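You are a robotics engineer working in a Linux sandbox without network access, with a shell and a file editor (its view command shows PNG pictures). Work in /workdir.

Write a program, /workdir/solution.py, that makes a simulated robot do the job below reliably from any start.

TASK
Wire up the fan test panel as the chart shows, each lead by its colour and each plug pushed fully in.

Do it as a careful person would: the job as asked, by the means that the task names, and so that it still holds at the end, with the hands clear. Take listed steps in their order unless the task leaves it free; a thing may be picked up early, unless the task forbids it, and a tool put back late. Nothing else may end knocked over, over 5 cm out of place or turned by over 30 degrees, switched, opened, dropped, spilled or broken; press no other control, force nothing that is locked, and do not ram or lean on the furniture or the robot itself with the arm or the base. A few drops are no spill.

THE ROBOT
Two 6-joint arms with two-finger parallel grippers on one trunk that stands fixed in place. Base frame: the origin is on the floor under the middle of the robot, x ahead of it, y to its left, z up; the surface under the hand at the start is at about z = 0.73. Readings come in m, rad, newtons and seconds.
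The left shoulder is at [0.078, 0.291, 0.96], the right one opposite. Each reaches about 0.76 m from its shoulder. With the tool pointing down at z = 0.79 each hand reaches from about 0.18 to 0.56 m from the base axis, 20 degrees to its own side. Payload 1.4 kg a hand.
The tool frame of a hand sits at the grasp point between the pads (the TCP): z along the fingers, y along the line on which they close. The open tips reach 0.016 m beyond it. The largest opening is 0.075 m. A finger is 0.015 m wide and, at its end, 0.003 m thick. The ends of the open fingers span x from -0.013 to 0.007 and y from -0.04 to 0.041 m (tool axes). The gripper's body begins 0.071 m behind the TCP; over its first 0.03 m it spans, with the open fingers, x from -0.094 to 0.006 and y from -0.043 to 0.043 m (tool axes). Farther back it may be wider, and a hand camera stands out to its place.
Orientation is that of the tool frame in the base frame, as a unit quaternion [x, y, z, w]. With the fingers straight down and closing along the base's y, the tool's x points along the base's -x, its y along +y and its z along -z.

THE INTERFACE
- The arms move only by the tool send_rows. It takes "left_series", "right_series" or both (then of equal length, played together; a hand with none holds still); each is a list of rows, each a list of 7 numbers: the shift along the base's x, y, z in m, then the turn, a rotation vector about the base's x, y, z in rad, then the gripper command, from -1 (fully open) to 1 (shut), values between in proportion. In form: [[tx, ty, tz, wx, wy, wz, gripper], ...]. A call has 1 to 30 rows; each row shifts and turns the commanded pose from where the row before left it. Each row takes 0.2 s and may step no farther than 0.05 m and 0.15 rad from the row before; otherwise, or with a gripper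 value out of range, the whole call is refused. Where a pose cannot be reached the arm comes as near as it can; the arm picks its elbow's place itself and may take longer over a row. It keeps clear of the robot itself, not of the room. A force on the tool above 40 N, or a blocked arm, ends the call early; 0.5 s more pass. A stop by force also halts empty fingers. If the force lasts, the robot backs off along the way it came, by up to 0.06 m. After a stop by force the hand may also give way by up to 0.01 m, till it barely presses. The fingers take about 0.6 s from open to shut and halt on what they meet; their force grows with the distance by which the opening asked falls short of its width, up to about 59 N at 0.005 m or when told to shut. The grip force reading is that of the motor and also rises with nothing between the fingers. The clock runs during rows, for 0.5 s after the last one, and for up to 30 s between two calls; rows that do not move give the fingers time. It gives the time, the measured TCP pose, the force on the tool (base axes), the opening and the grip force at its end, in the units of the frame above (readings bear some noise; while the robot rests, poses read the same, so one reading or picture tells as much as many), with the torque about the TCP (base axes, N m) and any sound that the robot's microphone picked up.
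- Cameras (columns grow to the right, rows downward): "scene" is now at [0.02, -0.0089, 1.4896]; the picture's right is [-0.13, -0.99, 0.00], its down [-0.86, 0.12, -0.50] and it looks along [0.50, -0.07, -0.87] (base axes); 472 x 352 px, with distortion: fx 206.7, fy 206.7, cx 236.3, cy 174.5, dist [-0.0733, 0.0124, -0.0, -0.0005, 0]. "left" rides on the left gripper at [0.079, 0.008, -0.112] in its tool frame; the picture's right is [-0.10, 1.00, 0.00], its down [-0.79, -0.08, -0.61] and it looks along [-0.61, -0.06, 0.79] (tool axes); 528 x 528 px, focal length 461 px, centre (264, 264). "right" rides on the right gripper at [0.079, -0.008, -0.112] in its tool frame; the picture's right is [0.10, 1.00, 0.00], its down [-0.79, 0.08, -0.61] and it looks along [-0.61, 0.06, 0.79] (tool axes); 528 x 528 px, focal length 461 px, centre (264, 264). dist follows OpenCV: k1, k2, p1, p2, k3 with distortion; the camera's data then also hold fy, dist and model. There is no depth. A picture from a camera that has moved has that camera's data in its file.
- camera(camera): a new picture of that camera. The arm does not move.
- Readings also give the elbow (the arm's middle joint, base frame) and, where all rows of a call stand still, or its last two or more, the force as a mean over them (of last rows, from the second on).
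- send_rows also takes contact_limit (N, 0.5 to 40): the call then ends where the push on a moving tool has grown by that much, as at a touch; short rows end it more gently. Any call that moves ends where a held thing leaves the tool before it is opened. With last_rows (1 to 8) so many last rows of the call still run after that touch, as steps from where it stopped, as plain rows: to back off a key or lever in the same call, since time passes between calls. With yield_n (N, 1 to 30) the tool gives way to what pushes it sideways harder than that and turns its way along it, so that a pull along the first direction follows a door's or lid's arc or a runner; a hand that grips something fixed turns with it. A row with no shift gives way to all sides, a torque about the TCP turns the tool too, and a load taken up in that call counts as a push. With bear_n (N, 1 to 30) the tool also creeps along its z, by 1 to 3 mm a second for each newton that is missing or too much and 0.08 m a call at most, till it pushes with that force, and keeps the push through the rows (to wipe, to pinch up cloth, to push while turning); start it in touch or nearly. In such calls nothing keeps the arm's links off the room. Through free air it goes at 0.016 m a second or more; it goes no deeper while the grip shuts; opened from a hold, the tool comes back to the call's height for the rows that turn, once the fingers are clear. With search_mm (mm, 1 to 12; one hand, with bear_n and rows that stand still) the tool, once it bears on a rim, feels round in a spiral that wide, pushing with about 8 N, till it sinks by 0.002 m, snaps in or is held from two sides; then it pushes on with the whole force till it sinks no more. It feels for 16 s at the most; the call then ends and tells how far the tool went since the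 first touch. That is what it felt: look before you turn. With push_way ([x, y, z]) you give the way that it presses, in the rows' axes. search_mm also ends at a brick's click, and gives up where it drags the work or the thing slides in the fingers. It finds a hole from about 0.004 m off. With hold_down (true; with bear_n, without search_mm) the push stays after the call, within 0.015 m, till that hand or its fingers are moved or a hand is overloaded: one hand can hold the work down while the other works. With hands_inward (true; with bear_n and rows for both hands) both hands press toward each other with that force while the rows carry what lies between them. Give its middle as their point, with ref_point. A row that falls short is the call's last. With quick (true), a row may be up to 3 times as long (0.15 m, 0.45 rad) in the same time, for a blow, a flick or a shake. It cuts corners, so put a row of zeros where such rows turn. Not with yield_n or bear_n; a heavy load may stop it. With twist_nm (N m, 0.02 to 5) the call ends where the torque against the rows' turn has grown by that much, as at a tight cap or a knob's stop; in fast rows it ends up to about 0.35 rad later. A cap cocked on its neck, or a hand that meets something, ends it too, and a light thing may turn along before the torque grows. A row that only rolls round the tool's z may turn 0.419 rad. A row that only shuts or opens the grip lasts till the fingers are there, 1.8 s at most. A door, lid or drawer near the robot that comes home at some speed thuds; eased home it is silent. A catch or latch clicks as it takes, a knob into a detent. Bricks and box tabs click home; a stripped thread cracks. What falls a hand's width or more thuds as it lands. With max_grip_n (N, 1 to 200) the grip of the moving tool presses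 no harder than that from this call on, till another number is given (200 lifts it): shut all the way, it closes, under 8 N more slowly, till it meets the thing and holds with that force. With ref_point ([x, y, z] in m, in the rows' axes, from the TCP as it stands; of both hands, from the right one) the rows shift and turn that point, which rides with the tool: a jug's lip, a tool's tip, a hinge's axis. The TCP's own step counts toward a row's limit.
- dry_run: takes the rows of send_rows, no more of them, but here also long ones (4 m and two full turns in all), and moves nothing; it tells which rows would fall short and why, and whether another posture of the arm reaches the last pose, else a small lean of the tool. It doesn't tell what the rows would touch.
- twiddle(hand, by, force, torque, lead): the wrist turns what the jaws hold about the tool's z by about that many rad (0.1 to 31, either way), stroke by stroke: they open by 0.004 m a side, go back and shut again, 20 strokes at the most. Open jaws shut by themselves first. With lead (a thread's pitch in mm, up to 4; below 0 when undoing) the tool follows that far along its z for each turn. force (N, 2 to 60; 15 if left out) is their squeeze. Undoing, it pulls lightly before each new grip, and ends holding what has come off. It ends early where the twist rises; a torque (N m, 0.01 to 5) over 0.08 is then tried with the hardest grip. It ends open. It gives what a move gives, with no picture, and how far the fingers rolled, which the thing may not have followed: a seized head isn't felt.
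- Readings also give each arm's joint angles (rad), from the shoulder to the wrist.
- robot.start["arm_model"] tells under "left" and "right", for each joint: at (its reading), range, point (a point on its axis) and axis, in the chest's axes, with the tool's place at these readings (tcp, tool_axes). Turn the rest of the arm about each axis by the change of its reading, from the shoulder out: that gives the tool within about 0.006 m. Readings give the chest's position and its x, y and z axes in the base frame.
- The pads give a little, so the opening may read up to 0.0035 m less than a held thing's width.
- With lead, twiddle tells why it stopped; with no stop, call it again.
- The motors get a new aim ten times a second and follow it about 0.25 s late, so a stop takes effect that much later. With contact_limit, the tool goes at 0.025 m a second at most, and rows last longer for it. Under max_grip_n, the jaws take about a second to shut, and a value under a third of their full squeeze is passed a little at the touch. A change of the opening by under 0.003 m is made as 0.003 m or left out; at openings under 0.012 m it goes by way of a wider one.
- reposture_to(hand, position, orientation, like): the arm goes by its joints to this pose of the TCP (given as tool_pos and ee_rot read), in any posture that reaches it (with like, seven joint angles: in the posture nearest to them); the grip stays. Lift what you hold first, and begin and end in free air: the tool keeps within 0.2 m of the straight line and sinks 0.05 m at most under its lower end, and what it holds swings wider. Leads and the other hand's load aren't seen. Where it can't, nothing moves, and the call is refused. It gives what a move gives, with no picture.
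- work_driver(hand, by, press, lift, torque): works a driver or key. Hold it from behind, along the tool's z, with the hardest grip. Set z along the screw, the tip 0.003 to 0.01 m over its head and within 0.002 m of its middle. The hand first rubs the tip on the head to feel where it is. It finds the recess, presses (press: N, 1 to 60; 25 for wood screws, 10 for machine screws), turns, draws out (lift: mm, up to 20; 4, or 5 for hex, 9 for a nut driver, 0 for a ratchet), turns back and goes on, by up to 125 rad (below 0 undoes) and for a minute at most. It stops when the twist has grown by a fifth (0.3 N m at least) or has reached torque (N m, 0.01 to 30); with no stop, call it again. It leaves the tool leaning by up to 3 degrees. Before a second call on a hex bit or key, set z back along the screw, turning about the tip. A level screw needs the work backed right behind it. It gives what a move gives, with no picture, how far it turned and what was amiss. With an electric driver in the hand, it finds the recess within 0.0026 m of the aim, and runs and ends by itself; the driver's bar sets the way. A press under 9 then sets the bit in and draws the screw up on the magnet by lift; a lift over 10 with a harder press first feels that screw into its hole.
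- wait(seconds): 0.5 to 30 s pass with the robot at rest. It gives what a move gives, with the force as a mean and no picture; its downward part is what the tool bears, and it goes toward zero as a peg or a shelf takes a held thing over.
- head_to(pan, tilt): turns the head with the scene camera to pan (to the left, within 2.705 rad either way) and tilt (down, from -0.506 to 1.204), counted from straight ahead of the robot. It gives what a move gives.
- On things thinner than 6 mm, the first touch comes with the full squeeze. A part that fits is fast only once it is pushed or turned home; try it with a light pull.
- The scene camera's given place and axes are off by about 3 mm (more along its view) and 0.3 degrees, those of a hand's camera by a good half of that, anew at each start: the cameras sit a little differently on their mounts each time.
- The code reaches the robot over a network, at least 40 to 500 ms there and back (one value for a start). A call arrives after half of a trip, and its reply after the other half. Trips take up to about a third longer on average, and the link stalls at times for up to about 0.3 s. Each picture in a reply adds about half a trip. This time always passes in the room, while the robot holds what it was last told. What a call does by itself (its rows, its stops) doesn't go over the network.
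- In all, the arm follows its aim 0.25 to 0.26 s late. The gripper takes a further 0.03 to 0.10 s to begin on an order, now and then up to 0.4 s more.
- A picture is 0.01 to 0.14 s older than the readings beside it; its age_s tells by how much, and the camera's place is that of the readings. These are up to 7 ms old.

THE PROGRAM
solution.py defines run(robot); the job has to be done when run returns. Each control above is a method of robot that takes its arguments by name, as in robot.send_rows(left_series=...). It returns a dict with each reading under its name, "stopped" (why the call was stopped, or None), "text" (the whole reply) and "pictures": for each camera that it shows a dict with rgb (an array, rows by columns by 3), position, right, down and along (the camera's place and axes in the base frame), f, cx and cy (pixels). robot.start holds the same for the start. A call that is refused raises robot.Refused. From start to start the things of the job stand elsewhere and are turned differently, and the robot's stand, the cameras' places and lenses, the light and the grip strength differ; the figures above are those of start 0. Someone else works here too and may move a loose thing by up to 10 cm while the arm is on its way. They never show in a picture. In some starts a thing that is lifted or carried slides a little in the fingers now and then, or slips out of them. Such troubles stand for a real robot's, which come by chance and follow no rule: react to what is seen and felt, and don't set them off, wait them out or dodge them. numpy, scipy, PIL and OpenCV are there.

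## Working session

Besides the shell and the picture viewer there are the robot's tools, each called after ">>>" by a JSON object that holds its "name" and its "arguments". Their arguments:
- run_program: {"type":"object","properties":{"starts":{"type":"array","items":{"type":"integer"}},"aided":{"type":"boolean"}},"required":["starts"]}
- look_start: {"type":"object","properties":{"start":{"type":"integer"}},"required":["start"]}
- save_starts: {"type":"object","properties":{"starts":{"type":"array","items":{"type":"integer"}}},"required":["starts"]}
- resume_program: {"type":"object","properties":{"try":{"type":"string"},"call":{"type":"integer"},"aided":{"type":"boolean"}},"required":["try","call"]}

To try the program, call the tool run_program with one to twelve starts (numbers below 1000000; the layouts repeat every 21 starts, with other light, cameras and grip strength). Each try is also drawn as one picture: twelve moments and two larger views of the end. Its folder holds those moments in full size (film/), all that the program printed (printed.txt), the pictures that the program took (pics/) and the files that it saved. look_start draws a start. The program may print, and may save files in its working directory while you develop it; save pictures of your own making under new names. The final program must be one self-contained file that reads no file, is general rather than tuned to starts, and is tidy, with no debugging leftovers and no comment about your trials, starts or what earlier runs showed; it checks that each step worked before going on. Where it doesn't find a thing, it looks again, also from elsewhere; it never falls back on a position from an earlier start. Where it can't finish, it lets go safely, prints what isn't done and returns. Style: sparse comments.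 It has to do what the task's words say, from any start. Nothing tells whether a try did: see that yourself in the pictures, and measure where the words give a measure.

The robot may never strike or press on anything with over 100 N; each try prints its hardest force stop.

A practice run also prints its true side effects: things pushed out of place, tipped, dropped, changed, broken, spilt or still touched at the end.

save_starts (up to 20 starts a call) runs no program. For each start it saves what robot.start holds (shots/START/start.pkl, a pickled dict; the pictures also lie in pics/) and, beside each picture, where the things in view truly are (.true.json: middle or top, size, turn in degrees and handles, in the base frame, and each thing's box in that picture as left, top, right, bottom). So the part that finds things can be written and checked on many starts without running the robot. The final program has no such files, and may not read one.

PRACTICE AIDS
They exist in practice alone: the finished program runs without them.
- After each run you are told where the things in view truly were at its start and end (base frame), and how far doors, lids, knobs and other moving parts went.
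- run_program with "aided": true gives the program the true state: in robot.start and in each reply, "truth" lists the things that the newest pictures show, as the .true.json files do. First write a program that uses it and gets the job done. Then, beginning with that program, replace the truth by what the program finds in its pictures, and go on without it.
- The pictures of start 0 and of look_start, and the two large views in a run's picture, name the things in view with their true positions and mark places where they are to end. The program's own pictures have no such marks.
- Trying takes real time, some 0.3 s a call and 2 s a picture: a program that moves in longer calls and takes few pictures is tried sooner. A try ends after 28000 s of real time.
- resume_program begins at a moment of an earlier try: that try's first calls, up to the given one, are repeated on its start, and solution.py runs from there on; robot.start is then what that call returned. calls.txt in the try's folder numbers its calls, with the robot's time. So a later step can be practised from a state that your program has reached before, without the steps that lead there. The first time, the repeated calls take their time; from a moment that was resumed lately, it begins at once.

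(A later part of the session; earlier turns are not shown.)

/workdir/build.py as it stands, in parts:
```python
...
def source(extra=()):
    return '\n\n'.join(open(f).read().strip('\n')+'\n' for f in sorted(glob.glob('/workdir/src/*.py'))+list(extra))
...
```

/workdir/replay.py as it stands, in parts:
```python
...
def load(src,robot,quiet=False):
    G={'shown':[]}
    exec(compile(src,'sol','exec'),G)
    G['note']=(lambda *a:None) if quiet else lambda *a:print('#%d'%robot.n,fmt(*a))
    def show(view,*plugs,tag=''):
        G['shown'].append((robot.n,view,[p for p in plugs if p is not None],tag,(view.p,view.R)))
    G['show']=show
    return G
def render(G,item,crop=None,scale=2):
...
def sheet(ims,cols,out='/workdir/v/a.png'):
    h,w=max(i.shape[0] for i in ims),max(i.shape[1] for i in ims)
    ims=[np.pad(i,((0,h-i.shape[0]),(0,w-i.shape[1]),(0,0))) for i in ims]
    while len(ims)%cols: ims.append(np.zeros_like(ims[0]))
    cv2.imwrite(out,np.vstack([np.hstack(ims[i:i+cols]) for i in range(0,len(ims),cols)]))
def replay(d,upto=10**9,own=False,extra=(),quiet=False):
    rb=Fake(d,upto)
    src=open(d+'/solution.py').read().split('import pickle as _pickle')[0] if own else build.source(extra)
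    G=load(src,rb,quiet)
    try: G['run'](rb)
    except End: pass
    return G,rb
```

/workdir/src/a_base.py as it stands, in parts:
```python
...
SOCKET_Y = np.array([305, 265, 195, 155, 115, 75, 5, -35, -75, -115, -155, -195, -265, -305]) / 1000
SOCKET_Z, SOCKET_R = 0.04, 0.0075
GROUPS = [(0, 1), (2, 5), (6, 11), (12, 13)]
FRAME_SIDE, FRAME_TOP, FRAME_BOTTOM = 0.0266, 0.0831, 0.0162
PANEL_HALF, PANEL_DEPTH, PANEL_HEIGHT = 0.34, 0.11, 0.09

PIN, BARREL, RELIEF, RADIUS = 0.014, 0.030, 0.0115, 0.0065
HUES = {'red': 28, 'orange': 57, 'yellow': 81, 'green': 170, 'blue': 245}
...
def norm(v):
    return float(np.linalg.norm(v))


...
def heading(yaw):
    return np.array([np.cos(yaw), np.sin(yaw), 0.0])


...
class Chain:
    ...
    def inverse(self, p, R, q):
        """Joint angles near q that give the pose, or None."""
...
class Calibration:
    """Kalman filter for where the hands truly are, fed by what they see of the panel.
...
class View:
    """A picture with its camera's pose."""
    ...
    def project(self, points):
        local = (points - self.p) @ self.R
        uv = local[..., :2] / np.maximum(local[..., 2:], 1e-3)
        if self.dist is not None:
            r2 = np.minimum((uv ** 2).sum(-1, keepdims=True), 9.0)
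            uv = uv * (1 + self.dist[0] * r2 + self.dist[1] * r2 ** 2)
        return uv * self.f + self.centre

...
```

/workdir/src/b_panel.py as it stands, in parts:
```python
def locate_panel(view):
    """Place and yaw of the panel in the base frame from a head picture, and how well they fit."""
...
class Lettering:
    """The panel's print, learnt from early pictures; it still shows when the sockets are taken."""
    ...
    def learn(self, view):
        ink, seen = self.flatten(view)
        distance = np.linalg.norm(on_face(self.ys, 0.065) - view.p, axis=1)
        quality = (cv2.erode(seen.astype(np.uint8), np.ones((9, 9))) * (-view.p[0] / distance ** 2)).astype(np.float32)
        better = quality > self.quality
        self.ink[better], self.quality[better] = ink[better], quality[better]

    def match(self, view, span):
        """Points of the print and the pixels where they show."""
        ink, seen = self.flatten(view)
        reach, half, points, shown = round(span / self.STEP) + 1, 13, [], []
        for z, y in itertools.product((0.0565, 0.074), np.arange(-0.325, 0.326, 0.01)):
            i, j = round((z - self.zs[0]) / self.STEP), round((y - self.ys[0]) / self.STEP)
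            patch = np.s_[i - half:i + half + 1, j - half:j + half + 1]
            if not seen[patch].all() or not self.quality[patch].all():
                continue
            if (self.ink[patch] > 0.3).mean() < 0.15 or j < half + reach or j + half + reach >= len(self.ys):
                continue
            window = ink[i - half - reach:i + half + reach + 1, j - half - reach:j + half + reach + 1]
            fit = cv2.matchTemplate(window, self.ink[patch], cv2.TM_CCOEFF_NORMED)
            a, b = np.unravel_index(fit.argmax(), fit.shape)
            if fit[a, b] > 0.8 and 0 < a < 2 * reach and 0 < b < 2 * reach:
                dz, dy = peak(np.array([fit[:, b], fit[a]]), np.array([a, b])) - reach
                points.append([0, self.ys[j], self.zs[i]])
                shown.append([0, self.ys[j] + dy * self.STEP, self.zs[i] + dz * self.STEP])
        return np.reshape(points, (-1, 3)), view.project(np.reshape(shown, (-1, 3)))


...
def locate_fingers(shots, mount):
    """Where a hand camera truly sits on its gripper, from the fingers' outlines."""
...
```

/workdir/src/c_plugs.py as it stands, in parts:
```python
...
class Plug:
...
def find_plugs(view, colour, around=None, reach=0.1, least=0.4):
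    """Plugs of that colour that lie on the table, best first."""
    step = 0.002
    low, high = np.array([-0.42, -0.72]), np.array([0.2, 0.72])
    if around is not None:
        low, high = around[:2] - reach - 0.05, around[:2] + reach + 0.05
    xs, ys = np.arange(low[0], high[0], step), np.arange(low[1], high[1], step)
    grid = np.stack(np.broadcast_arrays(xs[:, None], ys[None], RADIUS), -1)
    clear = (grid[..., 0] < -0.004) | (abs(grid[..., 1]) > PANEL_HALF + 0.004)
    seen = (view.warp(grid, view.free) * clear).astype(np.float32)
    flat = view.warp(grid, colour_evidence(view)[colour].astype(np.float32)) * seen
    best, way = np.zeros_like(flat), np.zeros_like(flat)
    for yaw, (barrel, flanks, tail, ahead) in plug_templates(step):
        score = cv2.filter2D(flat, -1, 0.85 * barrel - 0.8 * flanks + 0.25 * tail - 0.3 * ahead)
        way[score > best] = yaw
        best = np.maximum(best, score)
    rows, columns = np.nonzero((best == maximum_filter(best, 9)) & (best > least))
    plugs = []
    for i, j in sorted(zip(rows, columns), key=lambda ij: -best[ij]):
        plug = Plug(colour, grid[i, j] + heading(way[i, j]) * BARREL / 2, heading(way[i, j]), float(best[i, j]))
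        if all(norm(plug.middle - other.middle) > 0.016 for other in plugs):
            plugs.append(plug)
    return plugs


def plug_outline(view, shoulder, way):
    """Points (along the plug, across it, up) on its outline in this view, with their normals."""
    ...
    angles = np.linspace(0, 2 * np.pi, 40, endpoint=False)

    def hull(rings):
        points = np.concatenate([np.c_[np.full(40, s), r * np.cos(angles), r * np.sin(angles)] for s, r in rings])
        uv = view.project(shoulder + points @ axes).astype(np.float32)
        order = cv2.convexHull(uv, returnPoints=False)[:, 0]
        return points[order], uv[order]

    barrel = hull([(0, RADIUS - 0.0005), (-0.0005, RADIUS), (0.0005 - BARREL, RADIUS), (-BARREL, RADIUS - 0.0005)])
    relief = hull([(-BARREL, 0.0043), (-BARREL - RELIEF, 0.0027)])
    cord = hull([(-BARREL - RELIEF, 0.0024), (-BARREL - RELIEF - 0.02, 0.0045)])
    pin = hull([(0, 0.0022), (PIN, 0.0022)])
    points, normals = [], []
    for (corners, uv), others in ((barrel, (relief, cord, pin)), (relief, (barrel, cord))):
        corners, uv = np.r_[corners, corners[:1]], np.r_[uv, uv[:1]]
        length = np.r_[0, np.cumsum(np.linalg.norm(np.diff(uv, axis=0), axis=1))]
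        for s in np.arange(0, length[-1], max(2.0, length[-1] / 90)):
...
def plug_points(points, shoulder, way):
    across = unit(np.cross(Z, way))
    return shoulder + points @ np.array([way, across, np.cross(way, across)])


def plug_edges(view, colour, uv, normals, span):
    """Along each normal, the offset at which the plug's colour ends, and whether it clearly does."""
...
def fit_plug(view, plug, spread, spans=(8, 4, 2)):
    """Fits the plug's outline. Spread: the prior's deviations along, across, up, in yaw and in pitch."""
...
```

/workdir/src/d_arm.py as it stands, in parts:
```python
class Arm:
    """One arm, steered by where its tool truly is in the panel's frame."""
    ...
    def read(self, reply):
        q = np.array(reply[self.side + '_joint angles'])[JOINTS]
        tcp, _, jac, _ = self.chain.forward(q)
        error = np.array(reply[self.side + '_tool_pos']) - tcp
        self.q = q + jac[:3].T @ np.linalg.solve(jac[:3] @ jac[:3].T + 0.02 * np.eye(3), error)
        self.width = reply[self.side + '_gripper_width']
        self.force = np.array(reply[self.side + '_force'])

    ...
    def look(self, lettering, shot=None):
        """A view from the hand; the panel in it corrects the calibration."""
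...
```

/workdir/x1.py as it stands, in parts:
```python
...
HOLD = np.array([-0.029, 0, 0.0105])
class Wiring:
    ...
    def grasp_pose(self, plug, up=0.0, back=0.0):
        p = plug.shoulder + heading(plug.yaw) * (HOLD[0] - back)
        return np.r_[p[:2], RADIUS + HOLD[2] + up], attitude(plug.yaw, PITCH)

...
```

>>> {"name": "run_program", "arguments": {"starts": [2,10], "aided": true}}

```text
start 2: the program ran to its end; ended at 82 s after 68 calls; force stops 0; side effects: none; picture: runs/005_start2/film.png
truly, at the start (base frame, m): yellow test lead middle [0.346, 0.46, 0.733]; yellow test plug middle [0.48, 0.452, 0.736], turned -108.0 degrees; yellow test plug middle [0.46, 0.387, 0.736], turned -108.0 degrees; red test lead middle [0.316, 0.264, 0.733]; red test plug middle [0.449, 0.288, 0.736], turned -94.0 degrees; red test plug middle [0.444, 0.22, 0.736], turned -94.0 degrees; green test lead middle [0.266, 0.125, 0.734]; green test plug middle [0.401, 0.137, 0.736], turned -100.0 degrees; green test plug middle [0.39, 0.07, 0.736], turned -102.0 degrees; black test lead middle [0.347, 0.082, 0.733]; black test plug middle [0.482, 0.069, 0.736], turned -110.0 degrees; black test plug middle [0.458, 0.006, 0.736], turned -110.0 degrees; white test lead middle [0.35, -0.074, 0.733]; white test plug middle [0.479, -0.033, 0.736], turned -87.0 degrees; white test plug middle [0.482, -0.101, 0.736], turned -87.0 degrees; blue test lead middle [0.3, -0.278, 0.733]
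truly, at the end (base frame, m): yellow test lead middle [0.346, 0.46, 0.733]; yellow test plug middle [0.48, 0.452, 0.736], turned -108.0 degrees; yellow test plug middle [0.46, 0.387, 0.736], turned -108.0 degrees; red test lead middle [0.358, 0.216, 0.733]; red test plug middle [0.45, 0.289, 0.736], turned -88.0 degrees; red test plug middle [0.515, 0.199, 0.736], turned -88.0 degrees; green test lead middle [0.266, 0.125, 0.734]; green test plug middle [0.401, 0.137, 0.736], turned -100.0 degrees; green test plug middle [0.39, 0.07, 0.736], turned -102.0 degrees; black test lead middle [0.347, 0.082, 0.733]; black test plug middle [0.482, 0.069, 0.736], turned -110.0 degrees; black test plug middle [0.458, 0.006, 0.736], turned -110.0 degrees; white test lead middle [0.35, -0.074, 0.733]; white test plug middle [0.479, -0.033, 0.736], turned -87.0 degrees; white test plug middle [0.482, -0.101, 0.736], turned -87.0 degrees; blue test lead middle [0.3, -0.278, 0.733]

start 10: the program ran to its end; ended at 73 s after 64 calls; force stops 0; side effects: none; picture: runs/005_start10/film.png
truly, at the start (base frame, m): yellow test lead middle [0.308, 0.44, 0.733]; yellow test plug middle [0.443, 0.441, 0.736], turned -104.0 degrees; yellow test plug middle [0.426, 0.375, 0.736], turned -104.0 degrees; red test lead middle [0.317, 0.209, 0.733]; red test plug middle [0.403, 0.313, 0.736], turned -54.0 degrees; red test plug middle [0.442, 0.258, 0.736], turned -54.0 degrees; green test lead middle [0.292, 0.136, 0.734]; green test plug middle [0.419, 0.183, 0.737], turned -82.0 degrees; green test plug middle [0.426, 0.116, 0.736], turned -85.0 degrees; black test lead middle [0.275, -0.049, 0.734]; black test plug middle [0.385, -0.001, 0.736],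 turned -93.0 degrees; black test plug middle [0.423, -0.071, 0.736], turned -86.0 degrees; white test lead middle [0.254, -0.065, 0.733]; white test plug middle [0.386, -0.037, 0.736], turned -92.0 degrees; white test plug middle [0.383, -0.105, 0.736], turned -92.0 degrees; blue test lead middle [0.275, -0.162, 0.733]
truly, at the end (base frame, m): yellow test lead middle [0.308, 0.44, 0.733]; yellow test plug middle [0.426, 0.375, 0.736], turned -104.0 degrees; red test lead middle [0.324, 0.22, 0.733]; red test plug middle [0.403, 0.313, 0.736], turned -56.0 degrees; red test plug middle [0.469, 0.25, 0.736], turned -80.0 degrees; green test lead middle [0.292, 0.137, 0.734]; green test plug middle [0.418, 0.185, 0.736], turned -85.0 degrees; green test plug middle [0.426, 0.116, 0.736], turned -85.0 degrees; black test lead middle [0.275, -0.049, 0.734]; black test plug middle [0.385, -0.001, 0.736], turned -93.0 degrees; black test plug middle [0.423, -0.071, 0.736], turned -86.0 degrees; white test lead middle [0.254, -0.065, 0.733]; white test plug middle [0.386, -0.037, 0.736], turned -92.0 degrees; white test plug middle [0.383, -0.105, 0.736], turned -92.0 degrees; blue test lead middle [0.275, -0.162, 0.733]; blue test plug middle [0.408, -0.139, 0.736], turned -95.0 degrees
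```

```bash
cd /workdir; grep -v '^   #' runs/005_start2/notes.txt; cat > r1.py <<'E'
from replay import *
G,rb=replay(sys.argv[1],own=True,quiet=True)
S=G['shown']; print(len(S))
sheet([render(G,s,(114,140,414,420),2) for s in S[6:22]],4)
E
python3 r1.py runs/005_start2
```

```text
panel 0.26828665 [550.  -2. 730.] 0.000
left look [-3.81 -1.   -1.24  2.49  0.44 -1.5 ] at [-152.67  246.89  152.26]
left look [ 1.42  1.53 -0.93  0.2   0.26  0.14] at [-152.57  142.26  168.42]
right look [-6.19  3.26  6.03  3.1  -4.08 -5.16] at [-155.29 -246.86  161.1 ]
right look [-2.18  2.92 -4.47 -0.5  -0.15  0.07] at [-154.41 -135.9   171.93]
left look [ 1.22  0.27 -0.46  0.03 -0.04  0.12] at [-109.69  201.26   88.99]
right look [ 1.03  0.32 -1.33  0.09  0.01  0.14] at [-110.01 -201.74   86.61]
plug [-94.62 218.73   6.73] -3.573
left look [ 0.63  0.07 -0.44  0.02 -0.04  0.12] at [-143.39  222.38   66.37]
plug 1.000 [-100.15  220.14    8.28] -4.641
left look [-0.66 -0.36 -0.52  0.05  0.13 -0.06] at [-129.84  224.19   36.2 ]
plug 1.000 [-101.12  220.48    7.74] -4.854
down [-1.58  0.65  0.09] [ 0.4 -0.2  3.3]
left look [ 0.61  0.6   0.24  0.01 -0.06  0.09] at [-130.18  223.81   17.  ]
width 11.500 own [-20.11  -0.    24.73] [-0.8  0.   0.6]
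left look [ 0.03 -0.22 -0.    0.    0.    0.  ] at [-130.52  223.79   16.73]
held 1.000 [-19.46   0.34  25.21] [-0.82 -0.    0.57] doubt [ 2.1   0.2   0.74  9.29 16.34] tip [-86.43 220.3    6.46] [ 1.   -0.09 -0.02]
left look [-0.33 -0.17 -0.19 -0.04 -0.02 -0.03] at [-130.18  223.74   56.67]
held 0.950 [-18.6    0.26  24.19] [-0.81 -0.    0.59] doubt [ 2.14  0.19  0.83  9.17 17.05] tip [-87.38 220.23  46.52] [ 1.   -0.09 -0.04]
left look [ 0.36  1.1   0.25  0.    0.03 -0.06] at [-64.25 192.26  47.92]
held 1.000 [-18.3    0.33  23.48] [-0.81 -0.    0.59] doubt [ 2.16  0.19  0.79  9.15 16.63] tip [-21.7  192.27  39.42] [ 1.   -0.01 -0.01]
left look [ 0.22 -0.57 -0.03 -0.04  0.05 -0.06] at [-52.77 191.72  47.53]
held 0.909 [-17.73   0.37  22.81] [-0.81 -0.    0.59] doubt [ 2.18  0.19  0.79  9.14 16.67] tip [-11.   191.85  39.51] [ 1.   -0.01 -0.  ]
left look [-0.33 -0.    0.32 -0.02  0.02 -0.02] at [-52.12 193.93  44.7 ]
held 1.000 [-17.3    0.42  22.27] [-0.8 -0.   0.6] doubt [ 2.18  0.18  0.78  9.13 16.62] tip [-11.19 194.19  35.89] [ 1.   -0.01 -0.03]
left look [-0.26 -0.38  0.12  0.01  0.03 -0.04] at [-52.02 193.99  42.56]
held 1.000 [-17.22   0.44  22.09] [-0.8  0.   0.6] doubt [ 2.18  0.19  0.77  9.17 16.52] tip [-11.34 194.29  33.51] [ 1.   -0.   -0.04]
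push 1 shoulder [-26.35  -0.68  -6.39] [ 1.   -0.01 -0.05] F [-9.6  1.   3.5] lag [ -8.92  13.4  -20.86 -50.78   8.83  -1.41]
push 2 shoulder [-25.91  -0.07 -10.44] [ 1.   -0.01 -0.06] F [-4.4 -0.1  0.9] lag [ -7.83   9.86 -22.94 -52.84  12.47   3.74]
push 3 shoulder [-25.93  -0.03 -11.16] [ 1.   -0.01 -0.07] F [-8.2  1.8  1.9] lag [-10.01  10.12 -24.32 -65.27  11.18  -1.49]
left look [-0.19  0.32 -0.01  0.02  0.02 -0.03] at [-51.58 195.04  37.52]
held 1.000 [-16.83   0.44  21.73] [-0.8   0.01  0.6 ] doubt [ 2.2   0.18  0.77  9.12 16.44] tip [-11.69 195.13  27.43] [ 1.   -0.01 -0.07]
push 4 shoulder [-26.59   0.33 -14.53] [ 1.   -0.01 -0.08] F [-10.5   0.7   2.3] lag [-14.26   7.63 -28.36 -70.57   4.98  -7.69]
push 5 shoulder [-26.49   0.4  -14.73] [ 1.   -0.01 -0.09] F [-11.6   0.7   2.5] lag [-14.19   8.78 -27.74 -86.8    8.15  -8.06]
push 6 shoulder [-26.23   0.59 -16.6 ] [ 0.99 -0.01 -0.1 ] F [-10.1   0.8   1.7] lag [-14.47  12.03 -36.14 -84.71  12.97  -8.26]
left look [-0.2  -0.08 -0.15 -0.03  0.04 -0.02] at [-51.07 195.35  32.88]
held 1.000 [-16.38   0.51  21.12] [-0.8   0.01  0.59] doubt [ 2.21  0.19  0.78  9.   16.49] tip [-12.21 195.29  21.89] [ 1.   -0.01 -0.09]
push 7 shoulder [-26.99   0.99 -18.93] [ 0.99 -0.01 -0.12] F [-12.    1.2   2.9] lag [ -16.37    9.73  -34.21 -101.27   10.8    -9.88]
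push 8 shoulder [-26.75   1.09 -19.53] [ 0.99 -0.01 -0.13] F [-10.9   1.    3.6] lag [ -17.12    9.92  -34.56 -113.67   11.64   -9.93]
push 9 shoulder [-26.59   1.01 -20.78] [ 0.99 -0.02 -0.14] F [-7.3 -1.9  3. ] lag [ -17.18   11.14  -35.45 -123.96   16.04   -7.26]
left look [-0.07 -0.21  0.04  0.01  0.05 -0.04] at [-50.29 195.81  29.43]
held 1.000 [-16.1    0.54  20.7 ] [-0.8   0.01  0.59] doubt [ 2.2   0.19  0.79  9.03 16.71] tip [-12.39 195.74  16.98] [ 0.99 -0.01 -0.14]
push 10 shoulder [-26.95   1.23 -23.18] [ 0.99 -0.01 -0.15] F [-13.2  -1.1   3.2] lag [ -18.11    8.87  -39.57 -129.44   16.18  -10.18]
push 11 shoulder [-26.93   1.43 -24.35] [ 0.99 -0.02 -0.16] F [-11.3  -0.2   4.1] lag [ -17.12   11.41  -46.3  -132.66   21.97   -5.39]
push 12 shoulder [-26.68   1.96 -25.73] [ 0.99 -0.02 -0.17] F [-14.4   0.8   3.8] lag [ -16.76   12.4   -48.44 -140.93   23.09   -2.17]
left look [-0.2   0.19 -0.09 -0.04  0.05 -0.03] at [-49.66 196.77  25.09]
held 0.955 [-16.09   0.54  20.65] [-0.81  0.01  0.59] doubt [ 2.19  0.19  0.79  9.2  16.83] tip [-12.18 196.42  11.57] [ 0.99 -0.02 -0.17]
push 13 shoulder [-26.96   2.13 -27.68] [ 0.98 -0.02 -0.18] F [-14.3   1.4   3.4] lag [ -17.69    8.71  -45.43 -156.48   22.7    -8.76]
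push 14 shoulder [-26.65   2.39 -29.  ] [ 0.98 -0.02 -0.19] F [-16.2   0.4   4.3] lag [ -17.67    8.09  -46.36 -165.73   24.54   -9.34]
push 15 shoulder [-26.45   2.32 -29.16] [ 0.98 -0.02 -0.2 ] F [-17.9   1.4   5.8] lag [ -19.28    9.71  -46.23 -179.05   23.63  -10.37]
left look [ 0.18  0.1   0.51  0.02  0.04 -0.01] at [-48.5  197.    22.73]
held 0.955 [-15.94   0.52  20.4 ] [-0.81  0.02  0.59] doubt [ 2.19  0.2   0.79  9.31 16.96] tip [-11.82 196.76   7.94] [ 0.98 -0.01 -0.2 ]
push 16 shoulder [-26.41   2.6  -28.73] [ 0.98 -0.02 -0.21] F [-15.1   0.9   5.3] lag [ -17.97   13.09  -50.62 -188.41   29.61   -6.3 ]
push 17 shoulder [-26.22   2.66 -28.91] [ 0.98 -0.02 -0.22] F [-16.1   0.7   6.6] lag [ -18.55   20.48  -55.92 -194.63   30.41   -3.91]
push 18 shoulder [-26.15   2.68 -29.27] [ 0.97 -0.02 -0.23] F [-17.1   0.4   6.7] lag [ -19.16   22.04  -55.86 -207.92   31.93   -4.49]
left look [-0.22  0.08 -0.24  0.01  0.08  0.01] at [-47.77 197.51  23.11]
held 1.000 [-15.94   0.59  19.75] [-0.81  0.02  0.58] doubt [ 2.16  0.19  0.78  8.49 16.5 ] tip [-11.72 197.02   8.09] [ 0.98 -0.02 -0.22]
push 19 shoulder [-26.77   2.69 -28.68] [ 0.97 -0.01 -0.24] F [-24.3   0.9   7.8] lag [ -21.76   26.75  -62.25 -215.91   27.33  -15.94]
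push 20 shoulder [-27.45   2.89 -28.6 ] [ 0.97 -0.01 -0.25] F [-27.8   0.7   9.6] lag [ -22.94   30.38  -64.45 -230.57   26.39  -22.21]
push 21 shoulder [-28.27   2.86 -28.49] [ 0.96 -0.01 -0.26] F [-25.2   0.9  10.4] lag [ -24.68   34.18  -67.19 -244.76   25.67  -25.41]
left look [-0.27 -0.18  0.56  0.    0.05  0.02] at [-48.99 197.34  24.89]
held 0.952 [-15.56   0.63  19.19] [-0.82  0.02  0.57] doubt [ 2.13  0.19  0.79  8.72 16.89] tip [-14.17 197.47   8.78] [ 0.97 -0.01 -0.25]
push 22 shoulder [-31.27   3.51 -26.65] [ 0.96 -0.01 -0.28] F [-26.7   1.7   9.4] lag [ -26.79   39.7   -68.37 -270.73   22.97  -23.18]
push 23 shoulder [-32.44   3.66 -26.14] [ 0.95 -0.01 -0.3 ] F [-28.3   1.8  11.3] lag [ -28.04   41.3   -64.47 -294.7    24.15  -18.32]
left look [-0.09  0.06  0.7   0.01  0.07  0.03] at [-51.96 198.4   27.87]
held 0.952 [-15.43   0.61  19.14] [-0.82  0.02  0.58] doubt [ 2.11  0.19  0.82  8.77 17.4 ] tip [-18.2  198.36   9.86] [ 0.95 -0.01 -0.31]
left look [ 1.92 -0.48  0.7  -0.1  -0.12 -0.01] at [-53.41 198.01  29.12]
left look [ 0.41 -0.22 -0.74  0.05 -0.03  0.04] at [-73.46 198.14  65.68]
left look [ 0.76  0.75 -0.29  0.11  0.04  0.22] at [-111.65  258.3    89.17]
26
```

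View /workdir/v/a.png

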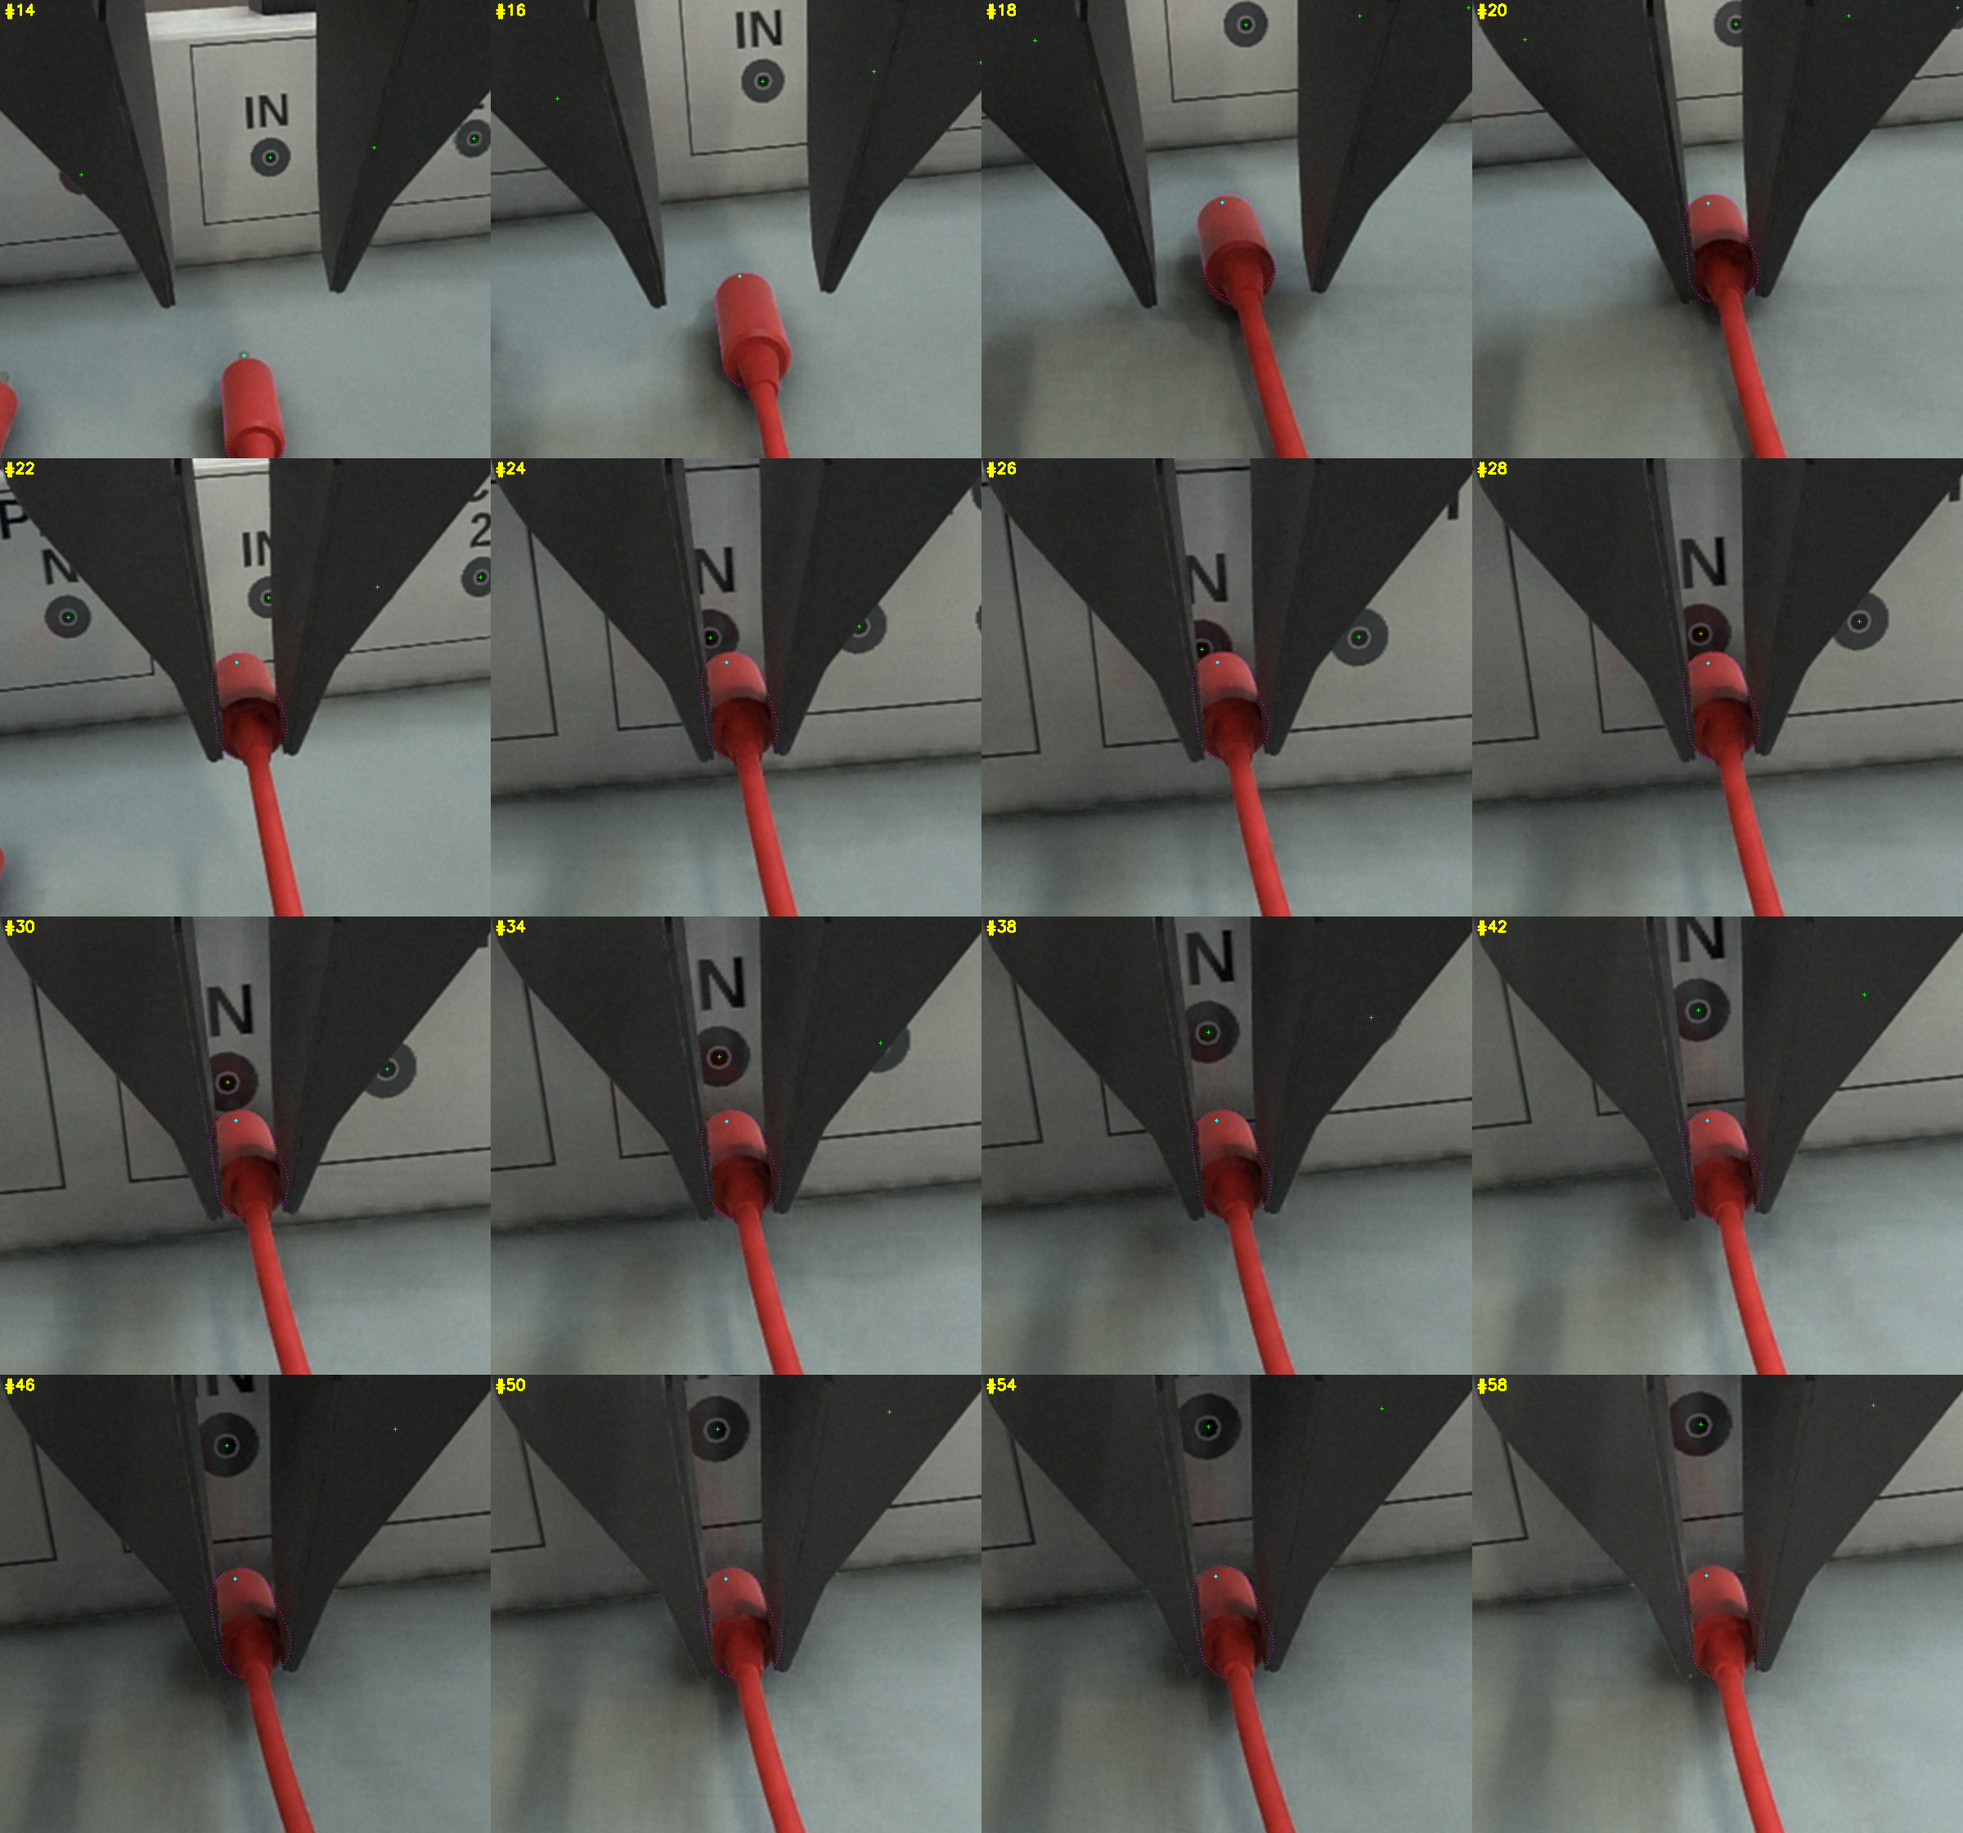

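```bash
cd /workdir; grep -v '^   #' runs/005_start10/notes.txt | head -32; cat > g14.py <<'E'
import pickle,sys,time,build
from scipy.optimize import least_squares
note=lambda *a:None
exec(build.source())
np.set_printoptions(suppress=True,linewidth=200,precision=2)
class Fake: pass
ALL=[]
for s in (0,2,10):
    log=pickle.load(open(f'runs/004_start{s}/log.pkl','rb'))
    rb=Fake(); rb.start=log[0][1]
    arms={h:Arm(rb,h) for h in ('left','right')}; let=Lettering()
    for h,a in arms.items():
        P=[l[2]['pictures'][h] for l in log if l[0]=='cam' and l[1]==h]
        a.mount=locate_fingers([(P[0],.075),(P[1],0.0)],a.mount)
    n=0; obs=[]
    for l in log:
        if l[0]=='go':
            for h,(p,R) in l[1].items(): arms[h].read(l[2]); arms[h].aim=arms[h].chain.inverse(p,R,arms[h].q)
        if l[0]=='cam':
            h=l[1]
            if h=='scene':
                sc,O,yaw=locate_panel(View(l[2]['pictures'][h]))
                cal=Calibration({h:a.chain for h,a in arms.items()},O,yaw)
                for a in arms.values(): a.calibration=cal
                continue
            rb.camera=lambda camera:l[2]
            v=arms[h].look(let); n+=1
            if v.registered and len(v.empty)>=4 and n<13: let.learn(v)
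            if not v.registered or n in (13,14,15,16,17,18): continue
            for c in ('red','green','blue','yellow','orange'):
                for pl in find_plugs(v,c,around=v.tool[0]+v.tool[1][:,2]*.05,reach=.2)[:3]:
                    f=fit_plug(v,pl,[.01,.005,.001,.2,.02])
                    if f and f.score>.88 and f.way[0]>.5 and norm(f.middle-v.p)<.33:
                        pts,nn=plug_outline(v,f.shoulder,f.way); uv=v.project(plug_points(pts,f.shoulder,f.way))
                        off,good=plug_edges(v,c,uv,nn,2)
                        obs.append((s,c,f.shoulder,f.yaw,v.p,v.R,v.f,v.centre,pts[good],nn[good],(uv+nn*off[:,None])[good]))
    ALL+=obs; print(s,len(obs),cal.x[:4]*1000)
pickle.dump(ALL,open('plugobs.pkl','wb'))
E
python3 g14.py
```

```text
panel 0.27063102 [498.  52. 730.] 0.000
left look [-6.48  1.41  1.65 -0.81 -1.    1.27] at [-155.72  250.56  159.14]
left look [ 0.1  -0.18 -1.05  0.7  -0.26  0.05] at [-157.63  140.16  168.9 ]
right look [ 3.65 -8.24 -8.   -2.69  2.1   0.48] at [-154.53 -252.08  148.35]
right look [ 0.18 -2.09  4.22 -0.58 -0.11  0.2 ] at [-153.05 -148.4   163.32]
left look [-0.19  0.12 -1.35  0.   -0.06 -0.07] at [-113.36  200.8    86.95]
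right look [ 0.45  1.59  0.39  0.24 -0.09  0.27] at [-109.41 -197.81   89.51]
plug [-48.94 215.18   6.92] 35.201
left look [ 0.35 -1.71 -1.07  0.07 -0.21 -0.06] at [-87.53 185.13  64.67]
plug 1.000 [-53.21 211.55   8.89] 35.294
left look [ 0.   -1.07  0.32 -0.03 -0.1  -0.03] at [-73.33 194.59  35.89]
plug 1.000 [-53.86 211.02   8.52] 35.168
down [ 1.24 -0.95  0.17] [-1.7  0.4  7.8]
left look None at [-75.54 194.5   16.75]
width 11.800 own [-18.17   0.    23.04] [-0.8  0.   0.6]
left look [ 0.12  0.49 -0.02 -0.02 -0.02 -0.04] at [-74.28 193.75  16.44]
held 0.952 [-16.48   0.34  21.44] [-0.81  0.    0.59] doubt [ 2.24  0.19  0.78  9.06 16.36] tip [-41.99 216.8    7.56] [ 0.82  0.58 -0.03]
left look [ 0.23 -0.32 -0.05 -0.02 -0.16 -0.05] at [-73.59 193.22  55.86]
held 0.955 [-15.48   0.39  20.44] [-0.8  0.   0.6] doubt [ 2.2   0.19  0.84  8.92 16.89] tip [-42.41 215.48  47.17] [ 0.82  0.58 -0.04]
left look [-0.68  0.58 -0.87  0.02  0.04 -0.2 ] at [-61.06 197.5   46.16]
held 0.955 [-14.76   0.48  19.27] [-0.8   0.01  0.6 ] doubt [ 2.16  0.19  0.8   9.03 16.75] tip [-23.75 197.74  39.26] [ 1.   -0.   -0.01]
left look [-0.02  1.59 -0.37 -0.06  0.02  0.01] at [-49.44 195.62  44.29]
held 1.000 [-14.25   0.65  18.57] [-0.8   0.01  0.6 ] doubt [ 2.12  0.19  0.78  8.81 16.34] tip [-12.97 196.04  37.52] [ 1.   -0.   -0.01]
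left look [-0.15 -0.06 -0.14 -0.03  0.02 -0.02] at [-49.22 195.53  40.55]
held 0.958 [-13.55   0.72  17.67] [-0.79  0.01  0.61] doubt [ 2.15  0.19  0.77  8.78 16.43] tip [-13.97 196.06  33.39] [ 1.   -0.   -0.04]
left look [-0.29 -0.42  0.19 -0.02  0.02 -0.03] at [-49.1  195.54  38.51]
held 1.000 [-13.06   0.77  17.15] [-0.79  0.    0.62] doubt [ 2.16  0.19  0.76  9.19 16.42] tip [-14.62 196.07  30.97] [ 1.   -0.01 -0.06]
push 1 shoulder [-29.03   0.68  -9.55] [ 1.   -0.   -0.06] F [-6.4  1.   2.2] lag [ -2.73   7.16 -19.68 -61.     7.83  -1.46]
push 2 shoulder [-28.8    0.35 -11.66] [ 1.   -0.01 -0.07] F [-6.9 -0.1  2.1] lag [ -6.    10.   -30.36 -53.35   6.08  -6.08]
push 3 shoulder [-28.64   0.4  -13.03] [ 1.   -0.01 -0.07] F [-11.    0.2   3.7] lag [ -6.68  10.32 -33.49 -60.75   6.92  -6.32]
left look [-0.25 -0.39 -0.43  0.    0.03 -0.07] at [-48.87 195.55  32.87]
held 1.000 [-12.9    0.81  16.94] [-0.78  0.01  0.62] doubt [ 2.21  0.19  0.75  9.12 16.3 ] tip [-14.78 196.15  24.79] [ 1.   -0.   -0.08]
0 19 [558.99  -9.27 732.79 -13.57]
2 14 [556.35  14.05 731.41  22.83]
10 19 [496.99  39.17 730.96 -25.68]
```

```bash
cd /workdir; cat > g15.py <<'E'
import pickle,sys,time,build
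from scipy.optimize import least_squares
exec(build.source())
np.set_printoptions(suppress=True,linewidth=200,precision=2)
ALL=pickle.load(open('plugobs.pkl','rb'))
cl=[]
for o in ALL:
    for c in cl:
        if c[0][:2]==o[:2] and norm(c[0][2]-o[2])<.015: c.append(o); break
    else: cl.append([o])
cl=[c for c in cl if len(c)>=2]
for c in cl: print(c[0][:2],len(c),np.array([o[2] for o in c]).ravel()*1000)
def res(x,free):
    g=np.zeros(4); g[free]=x[:len(free)]; dr,dl,bias,z=g; out=[]
    for c,y in zip(cl,x[len(free):].reshape(-1,3)):
        sh=np.r_[c[0][2][:2]+y[:2]/1000,RADIUS+z/1000]; way=heading(c[0][3]+y[2]/50)
        for (s,col,_,_,p,R,f,ce,pts,nn,e) in c:
            P=pts.copy(); r=np.hypot(P[:,1],P[:,2]); bar=r>.0055
            P[bar,1:]*=1+dr/6.5; P[:,0]*=1+dl/30
            l=(plug_points(P,sh,way)-p)@R; uv=l[:,:2]/l[:,2:]*f+ce
            out.append((((uv-e)*nn).sum(1)+bias)[bar])
    return np.concatenate(out)
for free in ([],[3],[0,3],[2,3],[0,1,3],[1,2,3],[0,1,2,3]):
    r=least_squares(res,np.zeros(len(free)+3*len(cl)),args=(free,),loss='cauchy',f_scale=.7)
    print(free,r.x[:len(free)],r.cost,np.median(abs(r.fun)))
E
python3 g15.py
```

```text
(0, 'red') 3 [-77.65 257.78   7.59 -76.21 260.12   7.57 -74.94 256.82   5.17]
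(0, 'red') 2 [-68.2  324.47   8.77 -67.9  320.82   7.74]
(0, 'blue') 2 [-128.91 -277.01    7.15 -131.45 -274.63    7.05]
(0, 'green') 4 [-46.77 167.05   5.99 -48.93 168.42   7.88 -49.25 168.61   8.13 -47.83 165.63   7.5 ]
(0, 'green') 5 [-72.21 118.32   6.38 -74.58 120.98   8.51 -74.45 121.17   8.5  -72.91 117.3    8.12 -71.97 117.61   6.44]
(0, 'blue') 2 [-165.55 -209.15   11.15 -165.03 -213.2     7.41]
(2, 'red') 3 [-95.91 220.35   7.29 -94.37 221.96   7.1  -95.82 217.59   6.89]
(2, 'red') 3 [-90.78 287.11   7.28 -89.6  289.45   7.71 -90.12 285.23   6.08]
(2, 'blue') 3 [-101.42 -259.85    7.72 -102.19 -254.42    7.82 -104.23 -256.97    7.52]
(2, 'blue') 4 [-134.27 -201.86    7.96 -134.67 -196.33    7.78 -137.15 -198.65    7.78 -135.19 -195.71    7.79]
(10, 'blue') 4 [ -85.18 -257.47    7.25  -84.46 -259.89    6.86  -86.26 -255.68    8.01  -86.84 -258.09    7.27]
(10, 'red') 2 [-47.78 217.47   6.93 -49.16 213.16   7.33]
(10, 'red') 3 [-86.48 271.66   6.32 -88.63 266.61   8.14 -89.49 269.89   7.02]
(10, 'green') 4 [-68.98 139.35   7.97 -69.11 134.61   6.29 -71.37 136.12   7.39 -69.69 133.75   7.  ]
(10, 'orange') 3 [  53.04 -390.56    8.68   52.98 -386.98    6.97   52.24 -386.87    7.52]
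(10, 'blue') 2 [ -81.55 -191.44    7.7   -80.8  -188.37    7.64]
[] [] 1177.4896650848182 1.4462484563937195
[3] [-2.15] 482.72405241105156 0.5307005005355978
[0, 3] [ 0.37 -2.37] 250.713599446806 0.32398816538365766
[2, 3] [ 0.64 -2.34] 286.0308444623887 0.3393035823347284
[0, 1, 3] [ 0.41 -0.92 -2.37] 208.03293507200007 0.2835581916108164
[1, 2, 3] [-1.22  0.77 -2.35] 220.67620203096254 0.2928319037932415
[0, 1, 2, 3] [ 0.41 -0.92 -0.01 -2.37] 208.03089093078339 0.2832965330857006
```

```bash
cd /workdir; python3 - <<'E'
import re
s=open('src/a_base.py').read()
s=s.replace("SOCKET_Z, SOCKET_R = 0.04, 0.0075","SOCKET_Z, SOCKET_R = 0.0422, 0.0075").replace("0.0266, 0.0831, 0.0162","0.0266, 0.0853, 0.0184").replace("0.34, 0.11, 0.09","0.34, 0.11, 0.092")
s=s.replace("PIN, BARREL, RELIEF, RADIUS = 0.014, 0.030, 0.0115, 0.0065","PIN, BARREL, RELIEF, RADIUS, AXIS_Z = 0.014, 0.030, 0.0115, 0.0069, 0.0065")
open('src/a_base.py','w').write(s)
s=open('src/b_panel.py').read()
s=s.replace("(0.0565, 0.074)","(0.0585, 0.076)")
open('src/b_panel.py','w').write(s)
s=open('src/c_plugs.py').read()
s=s.replace("ys[None], RADIUS), -1)","ys[None], AXIS_Z), -1)")
s=s.replace("hull([(0, RADIUS - 0.0005), (-0.0005, RADIUS), (0.0005 - BARREL, RADIUS), (-BARREL, RADIUS - 0.0005)])","hull([(0, RADIUS - 0.001), (-0.001, RADIUS), (0.001 - BARREL, RADIUS), (-BARREL, RADIUS - 0.001)])")
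open('src/c_plugs.py','w').write(s)
s=open('x1.py').read()
s=s.replace("RADIUS + HOLD","AXIS_Z + HOLD")
open('x1.py','w').write(s)
E
cat > r1.py <<'E'
from replay import *
G,rb=replay(sys.argv[1],extra=['x1.py'],upto=30)
S=G['shown']; print(len(S))
sheet([render(G,s,(214,260,324,400),5) for s in S[6:14]],4)
E
python3 r1.py runs/005_start10; python3 r1.py runs/005_start2
```

```text
#3 panel 0.27039263 [496.  52. 730.] 0.000
#8 left look [-8.37  1.41  4.25 -0.81 -1.09  1.27] at [-155.72  250.56  161.34]
#8 left look [ 0.04 -0.62 -1.37  0.73 -0.27 -0.02] at [-157.64  140.15  171.1 ]
#9 right look [ 3.74 -7.88 -5.78 -2.66  2.02  0.51] at [-154.54 -252.08  150.53]
#9 right look [ 0.44 -2.22  3.94 -0.59 -0.09  0.16] at [-153.06 -148.4   165.51]
#11 left look [-0.83  0.6  -1.48  0.01  0.02 -0.01] at [-113.37  200.8    89.13]
#12 right look [ 0.14  0.82  0.01  0.19 -0.01  0.19] at [-109.42 -197.82   91.69]
#12 plug [-45.34 215.51   5.21] 35.162
#14 left look [ 0.29 -1.44 -1.03  0.07 -0.18 -0.03] at [-87.53 185.13  66.85]
#14 plug 1.000 [-47.4  215.23   7.01] 35.489
#16 left look [-0.33 -0.59 -0.28 -0.01 -0.02 -0.  ] at [-73.36 194.62  38.06]
#16 plug 0.945 [-48.01 214.87   7.35] 35.338
#17 down [-5.09 -5.43  1.85] [-1.7  0.4  7.8]
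#18 left look None at [-75.99 193.21  18.55]
#19 width 11.800 own [-22.94   0.    29.75] [-0.81  0.    0.58]
#20 left look [ 0.24  1.71  0.36 -0.05 -0.03  0.07] at [-74.54 193.82  18.71]
#20 held 0.900 [-21.29  -0.02  28.02] [-0.83 -0.    0.56] doubt [ 2.19  0.17  0.84  6.86 17.37] tip [-35.64 220.83   7.42] [ 0.82  0.57 -0.  ]
#22 left look [ 0.37 -1.2   0.15 -0.02 -0.21 -0.1 ] at [-73.59 193.23  58.06]
#22 held 0.905 [-20.48  -0.03  27.28] [-0.82 -0.01  0.58] doubt [ 2.13  0.17  0.89  6.89 18.12] tip [-35.52 219.58  46.83] [ 0.82  0.57 -0.02]
#24 left look [-0.27 -0.73  0.32  0.01 -0.08 -0.34] at [-61.07 197.45  48.42]
#24 held 0.900 [-20.91   0.05  27.51] [-0.82 -0.01  0.57] doubt [ 2.16  0.16  0.86  6.77 17.91] tip [-13.94 197.03  38.95] [ 1.   -0.02  0.03]
#26 left look [ 0.05  2.31 -0.44 -0.08  0.    0.05] at [-49.44 195.65  46.52]
#26 held 1.000 [-20.27   0.14  26.65] [-0.82 -0.01  0.57] doubt [ 2.12  0.16  0.86  6.74 17.83] tip [ -3.35 195.25  37.23] [ 1.   -0.02  0.02]
#28 left look [-0.27 -0.83 -0.2  -0.01  0.02 -0.07] at [-49.22 195.51  42.78]
#28 held 1.000 [-19.7    0.22  25.95] [-0.82 -0.01  0.58] doubt [ 2.13  0.16  0.86  6.74 17.87] tip [ -4.18 195.29  32.88] [ 1.   -0.02 -0.  ]
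#30 left look [-0.3  -0.26  0.12 -0.02  0.01 -0.03] at [-49.1  195.52  40.72]
#30 held 1.000 [-19.07   0.27  25.21] [-0.81 -0.    0.58] doubt [ 2.14  0.15  0.86  6.68 17.8 ] tip [ -5.08 195.38  30.57] [ 1.   -0.01 -0.02]
replay ends at 30 send_rows
15
#3 panel 0.2686219 [548.  -2. 730.] 0.000
#8 left look [-5.73 -1.22  1.45  2.47  0.35 -1.53] at [-152.67  246.89  154.45]
#8 left look [ 1.61  1.53 -1.6   0.23  0.29  0.16] at [-152.56  142.28  170.63]
#9 right look [-6.97  3.72  8.89  3.13 -4.28 -5.2 ] at [-155.29 -246.87  163.29]
#9 right look [-1.93  2.96 -5.51 -0.54 -0.02  0.06] at [-154.4  -135.91  174.15]
#11 left look [ 0.61  0.28 -0.98  0.06  0.05  0.1 ] at [-109.7   201.25   91.17]
#12 right look [ 0.67 -0.02 -1.44  0.08  0.05  0.1 ] at [-110.   -201.74   88.81]
#12 plug [-92.39 219.62   5.62] -4.076
#14 left look [ 0.49  0.12 -0.64  0.04 -0.    0.12] at [-143.4   222.38   68.53]
#14 plug 1.000 [-93.7  219.46   6.59] -4.508
#16 left look [ 0.11 -0.12  0.6   0.01 -0.04 -0.  ] at [-129.84  224.2    38.41]
#16 plug 0.946 [-123.94  221.87    6.78] 175.456
#17 down [-36.82   2.82   2.24] [ 0.4 -0.2  3.3]
#18 left look [ 0.86  1.86  0.37  0.01 -0.04  0.24] at [-130.19  223.9    19.27]
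#19 width 11.500 own [ 0.63 -0.   14.66] [ 0.83 -0.   -0.56]
#20 left look [ 0.08 -0.13  0.    0.    0.    0.02] at [-130.5   223.87   19.  ]
#20 held 0.952 [ 0.79 -0.03 15.25] [ 0.84 -0.   -0.55] doubt [ 2.07  0.17  0.84  6.32 16.97] tip [-136.62  224.42    5.73] [-1.    0.09 -0.01]
#22 left look [-0.72 -2.24 -0.06 -0.03 -0.03 -0.32] at [-130.18  223.72   58.93]
#22 held 0.900 [ 0.92 -0.09 14.51] [ 0.83  0.   -0.56] doubt [ 2.11  0.17  0.9   6.42 18.21] tip [-136.82  224.31   46.36] [-1.    0.09 -0.  ]
#24 left look [ 0.24  1.5  -0.16  0.02  0.04 -0.01] at [-64.24 192.27  50.16]
#24 held 0.900 [ 1.16 -0.09 14.13] [ 0.83  0.   -0.55] doubt [ 2.12  0.17  0.87  6.39 17.77] tip [-70.94 192.21  37.5 ] [-1.    0.01 -0.03]
#26 left look [-0.23 -2.52 -0.02 -0.02  0.04 -0.19] at [-52.75 191.62  49.75]
#26 held 0.900 [ 1.39 -0.09 13.72] [ 0.83 -0.   -0.56] doubt [ 2.11  0.17  0.88  6.4  17.89] tip [-59.77 191.53  37.28] [-1.    0.   -0.04]
#28 left look [-0.48 -0.07  0.1  -0.03  0.02 -0.06] at [-52.12 193.84  46.92]
#28 held 0.900 [ 1.51 -0.07 13.33] [ 0.83 -0.   -0.56] doubt [ 2.12  0.17  0.87  6.35 17.95] tip [-59.74 193.84  34.93] [-1.    0.   -0.01]
#30 left look [-0.19  0.15  0.05  0.    0.02 -0.03] at [-52.04 193.95  44.78]
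#30 held 0.900 [ 1.51 -0.17 13.14] [ 0.82 -0.   -0.57] doubt [ 2.13  0.17  0.87  6.36 17.93] tip [-59.86 193.88  33.09] [-1.  0.  0.]
replay ends at 30 send_rows
15
```

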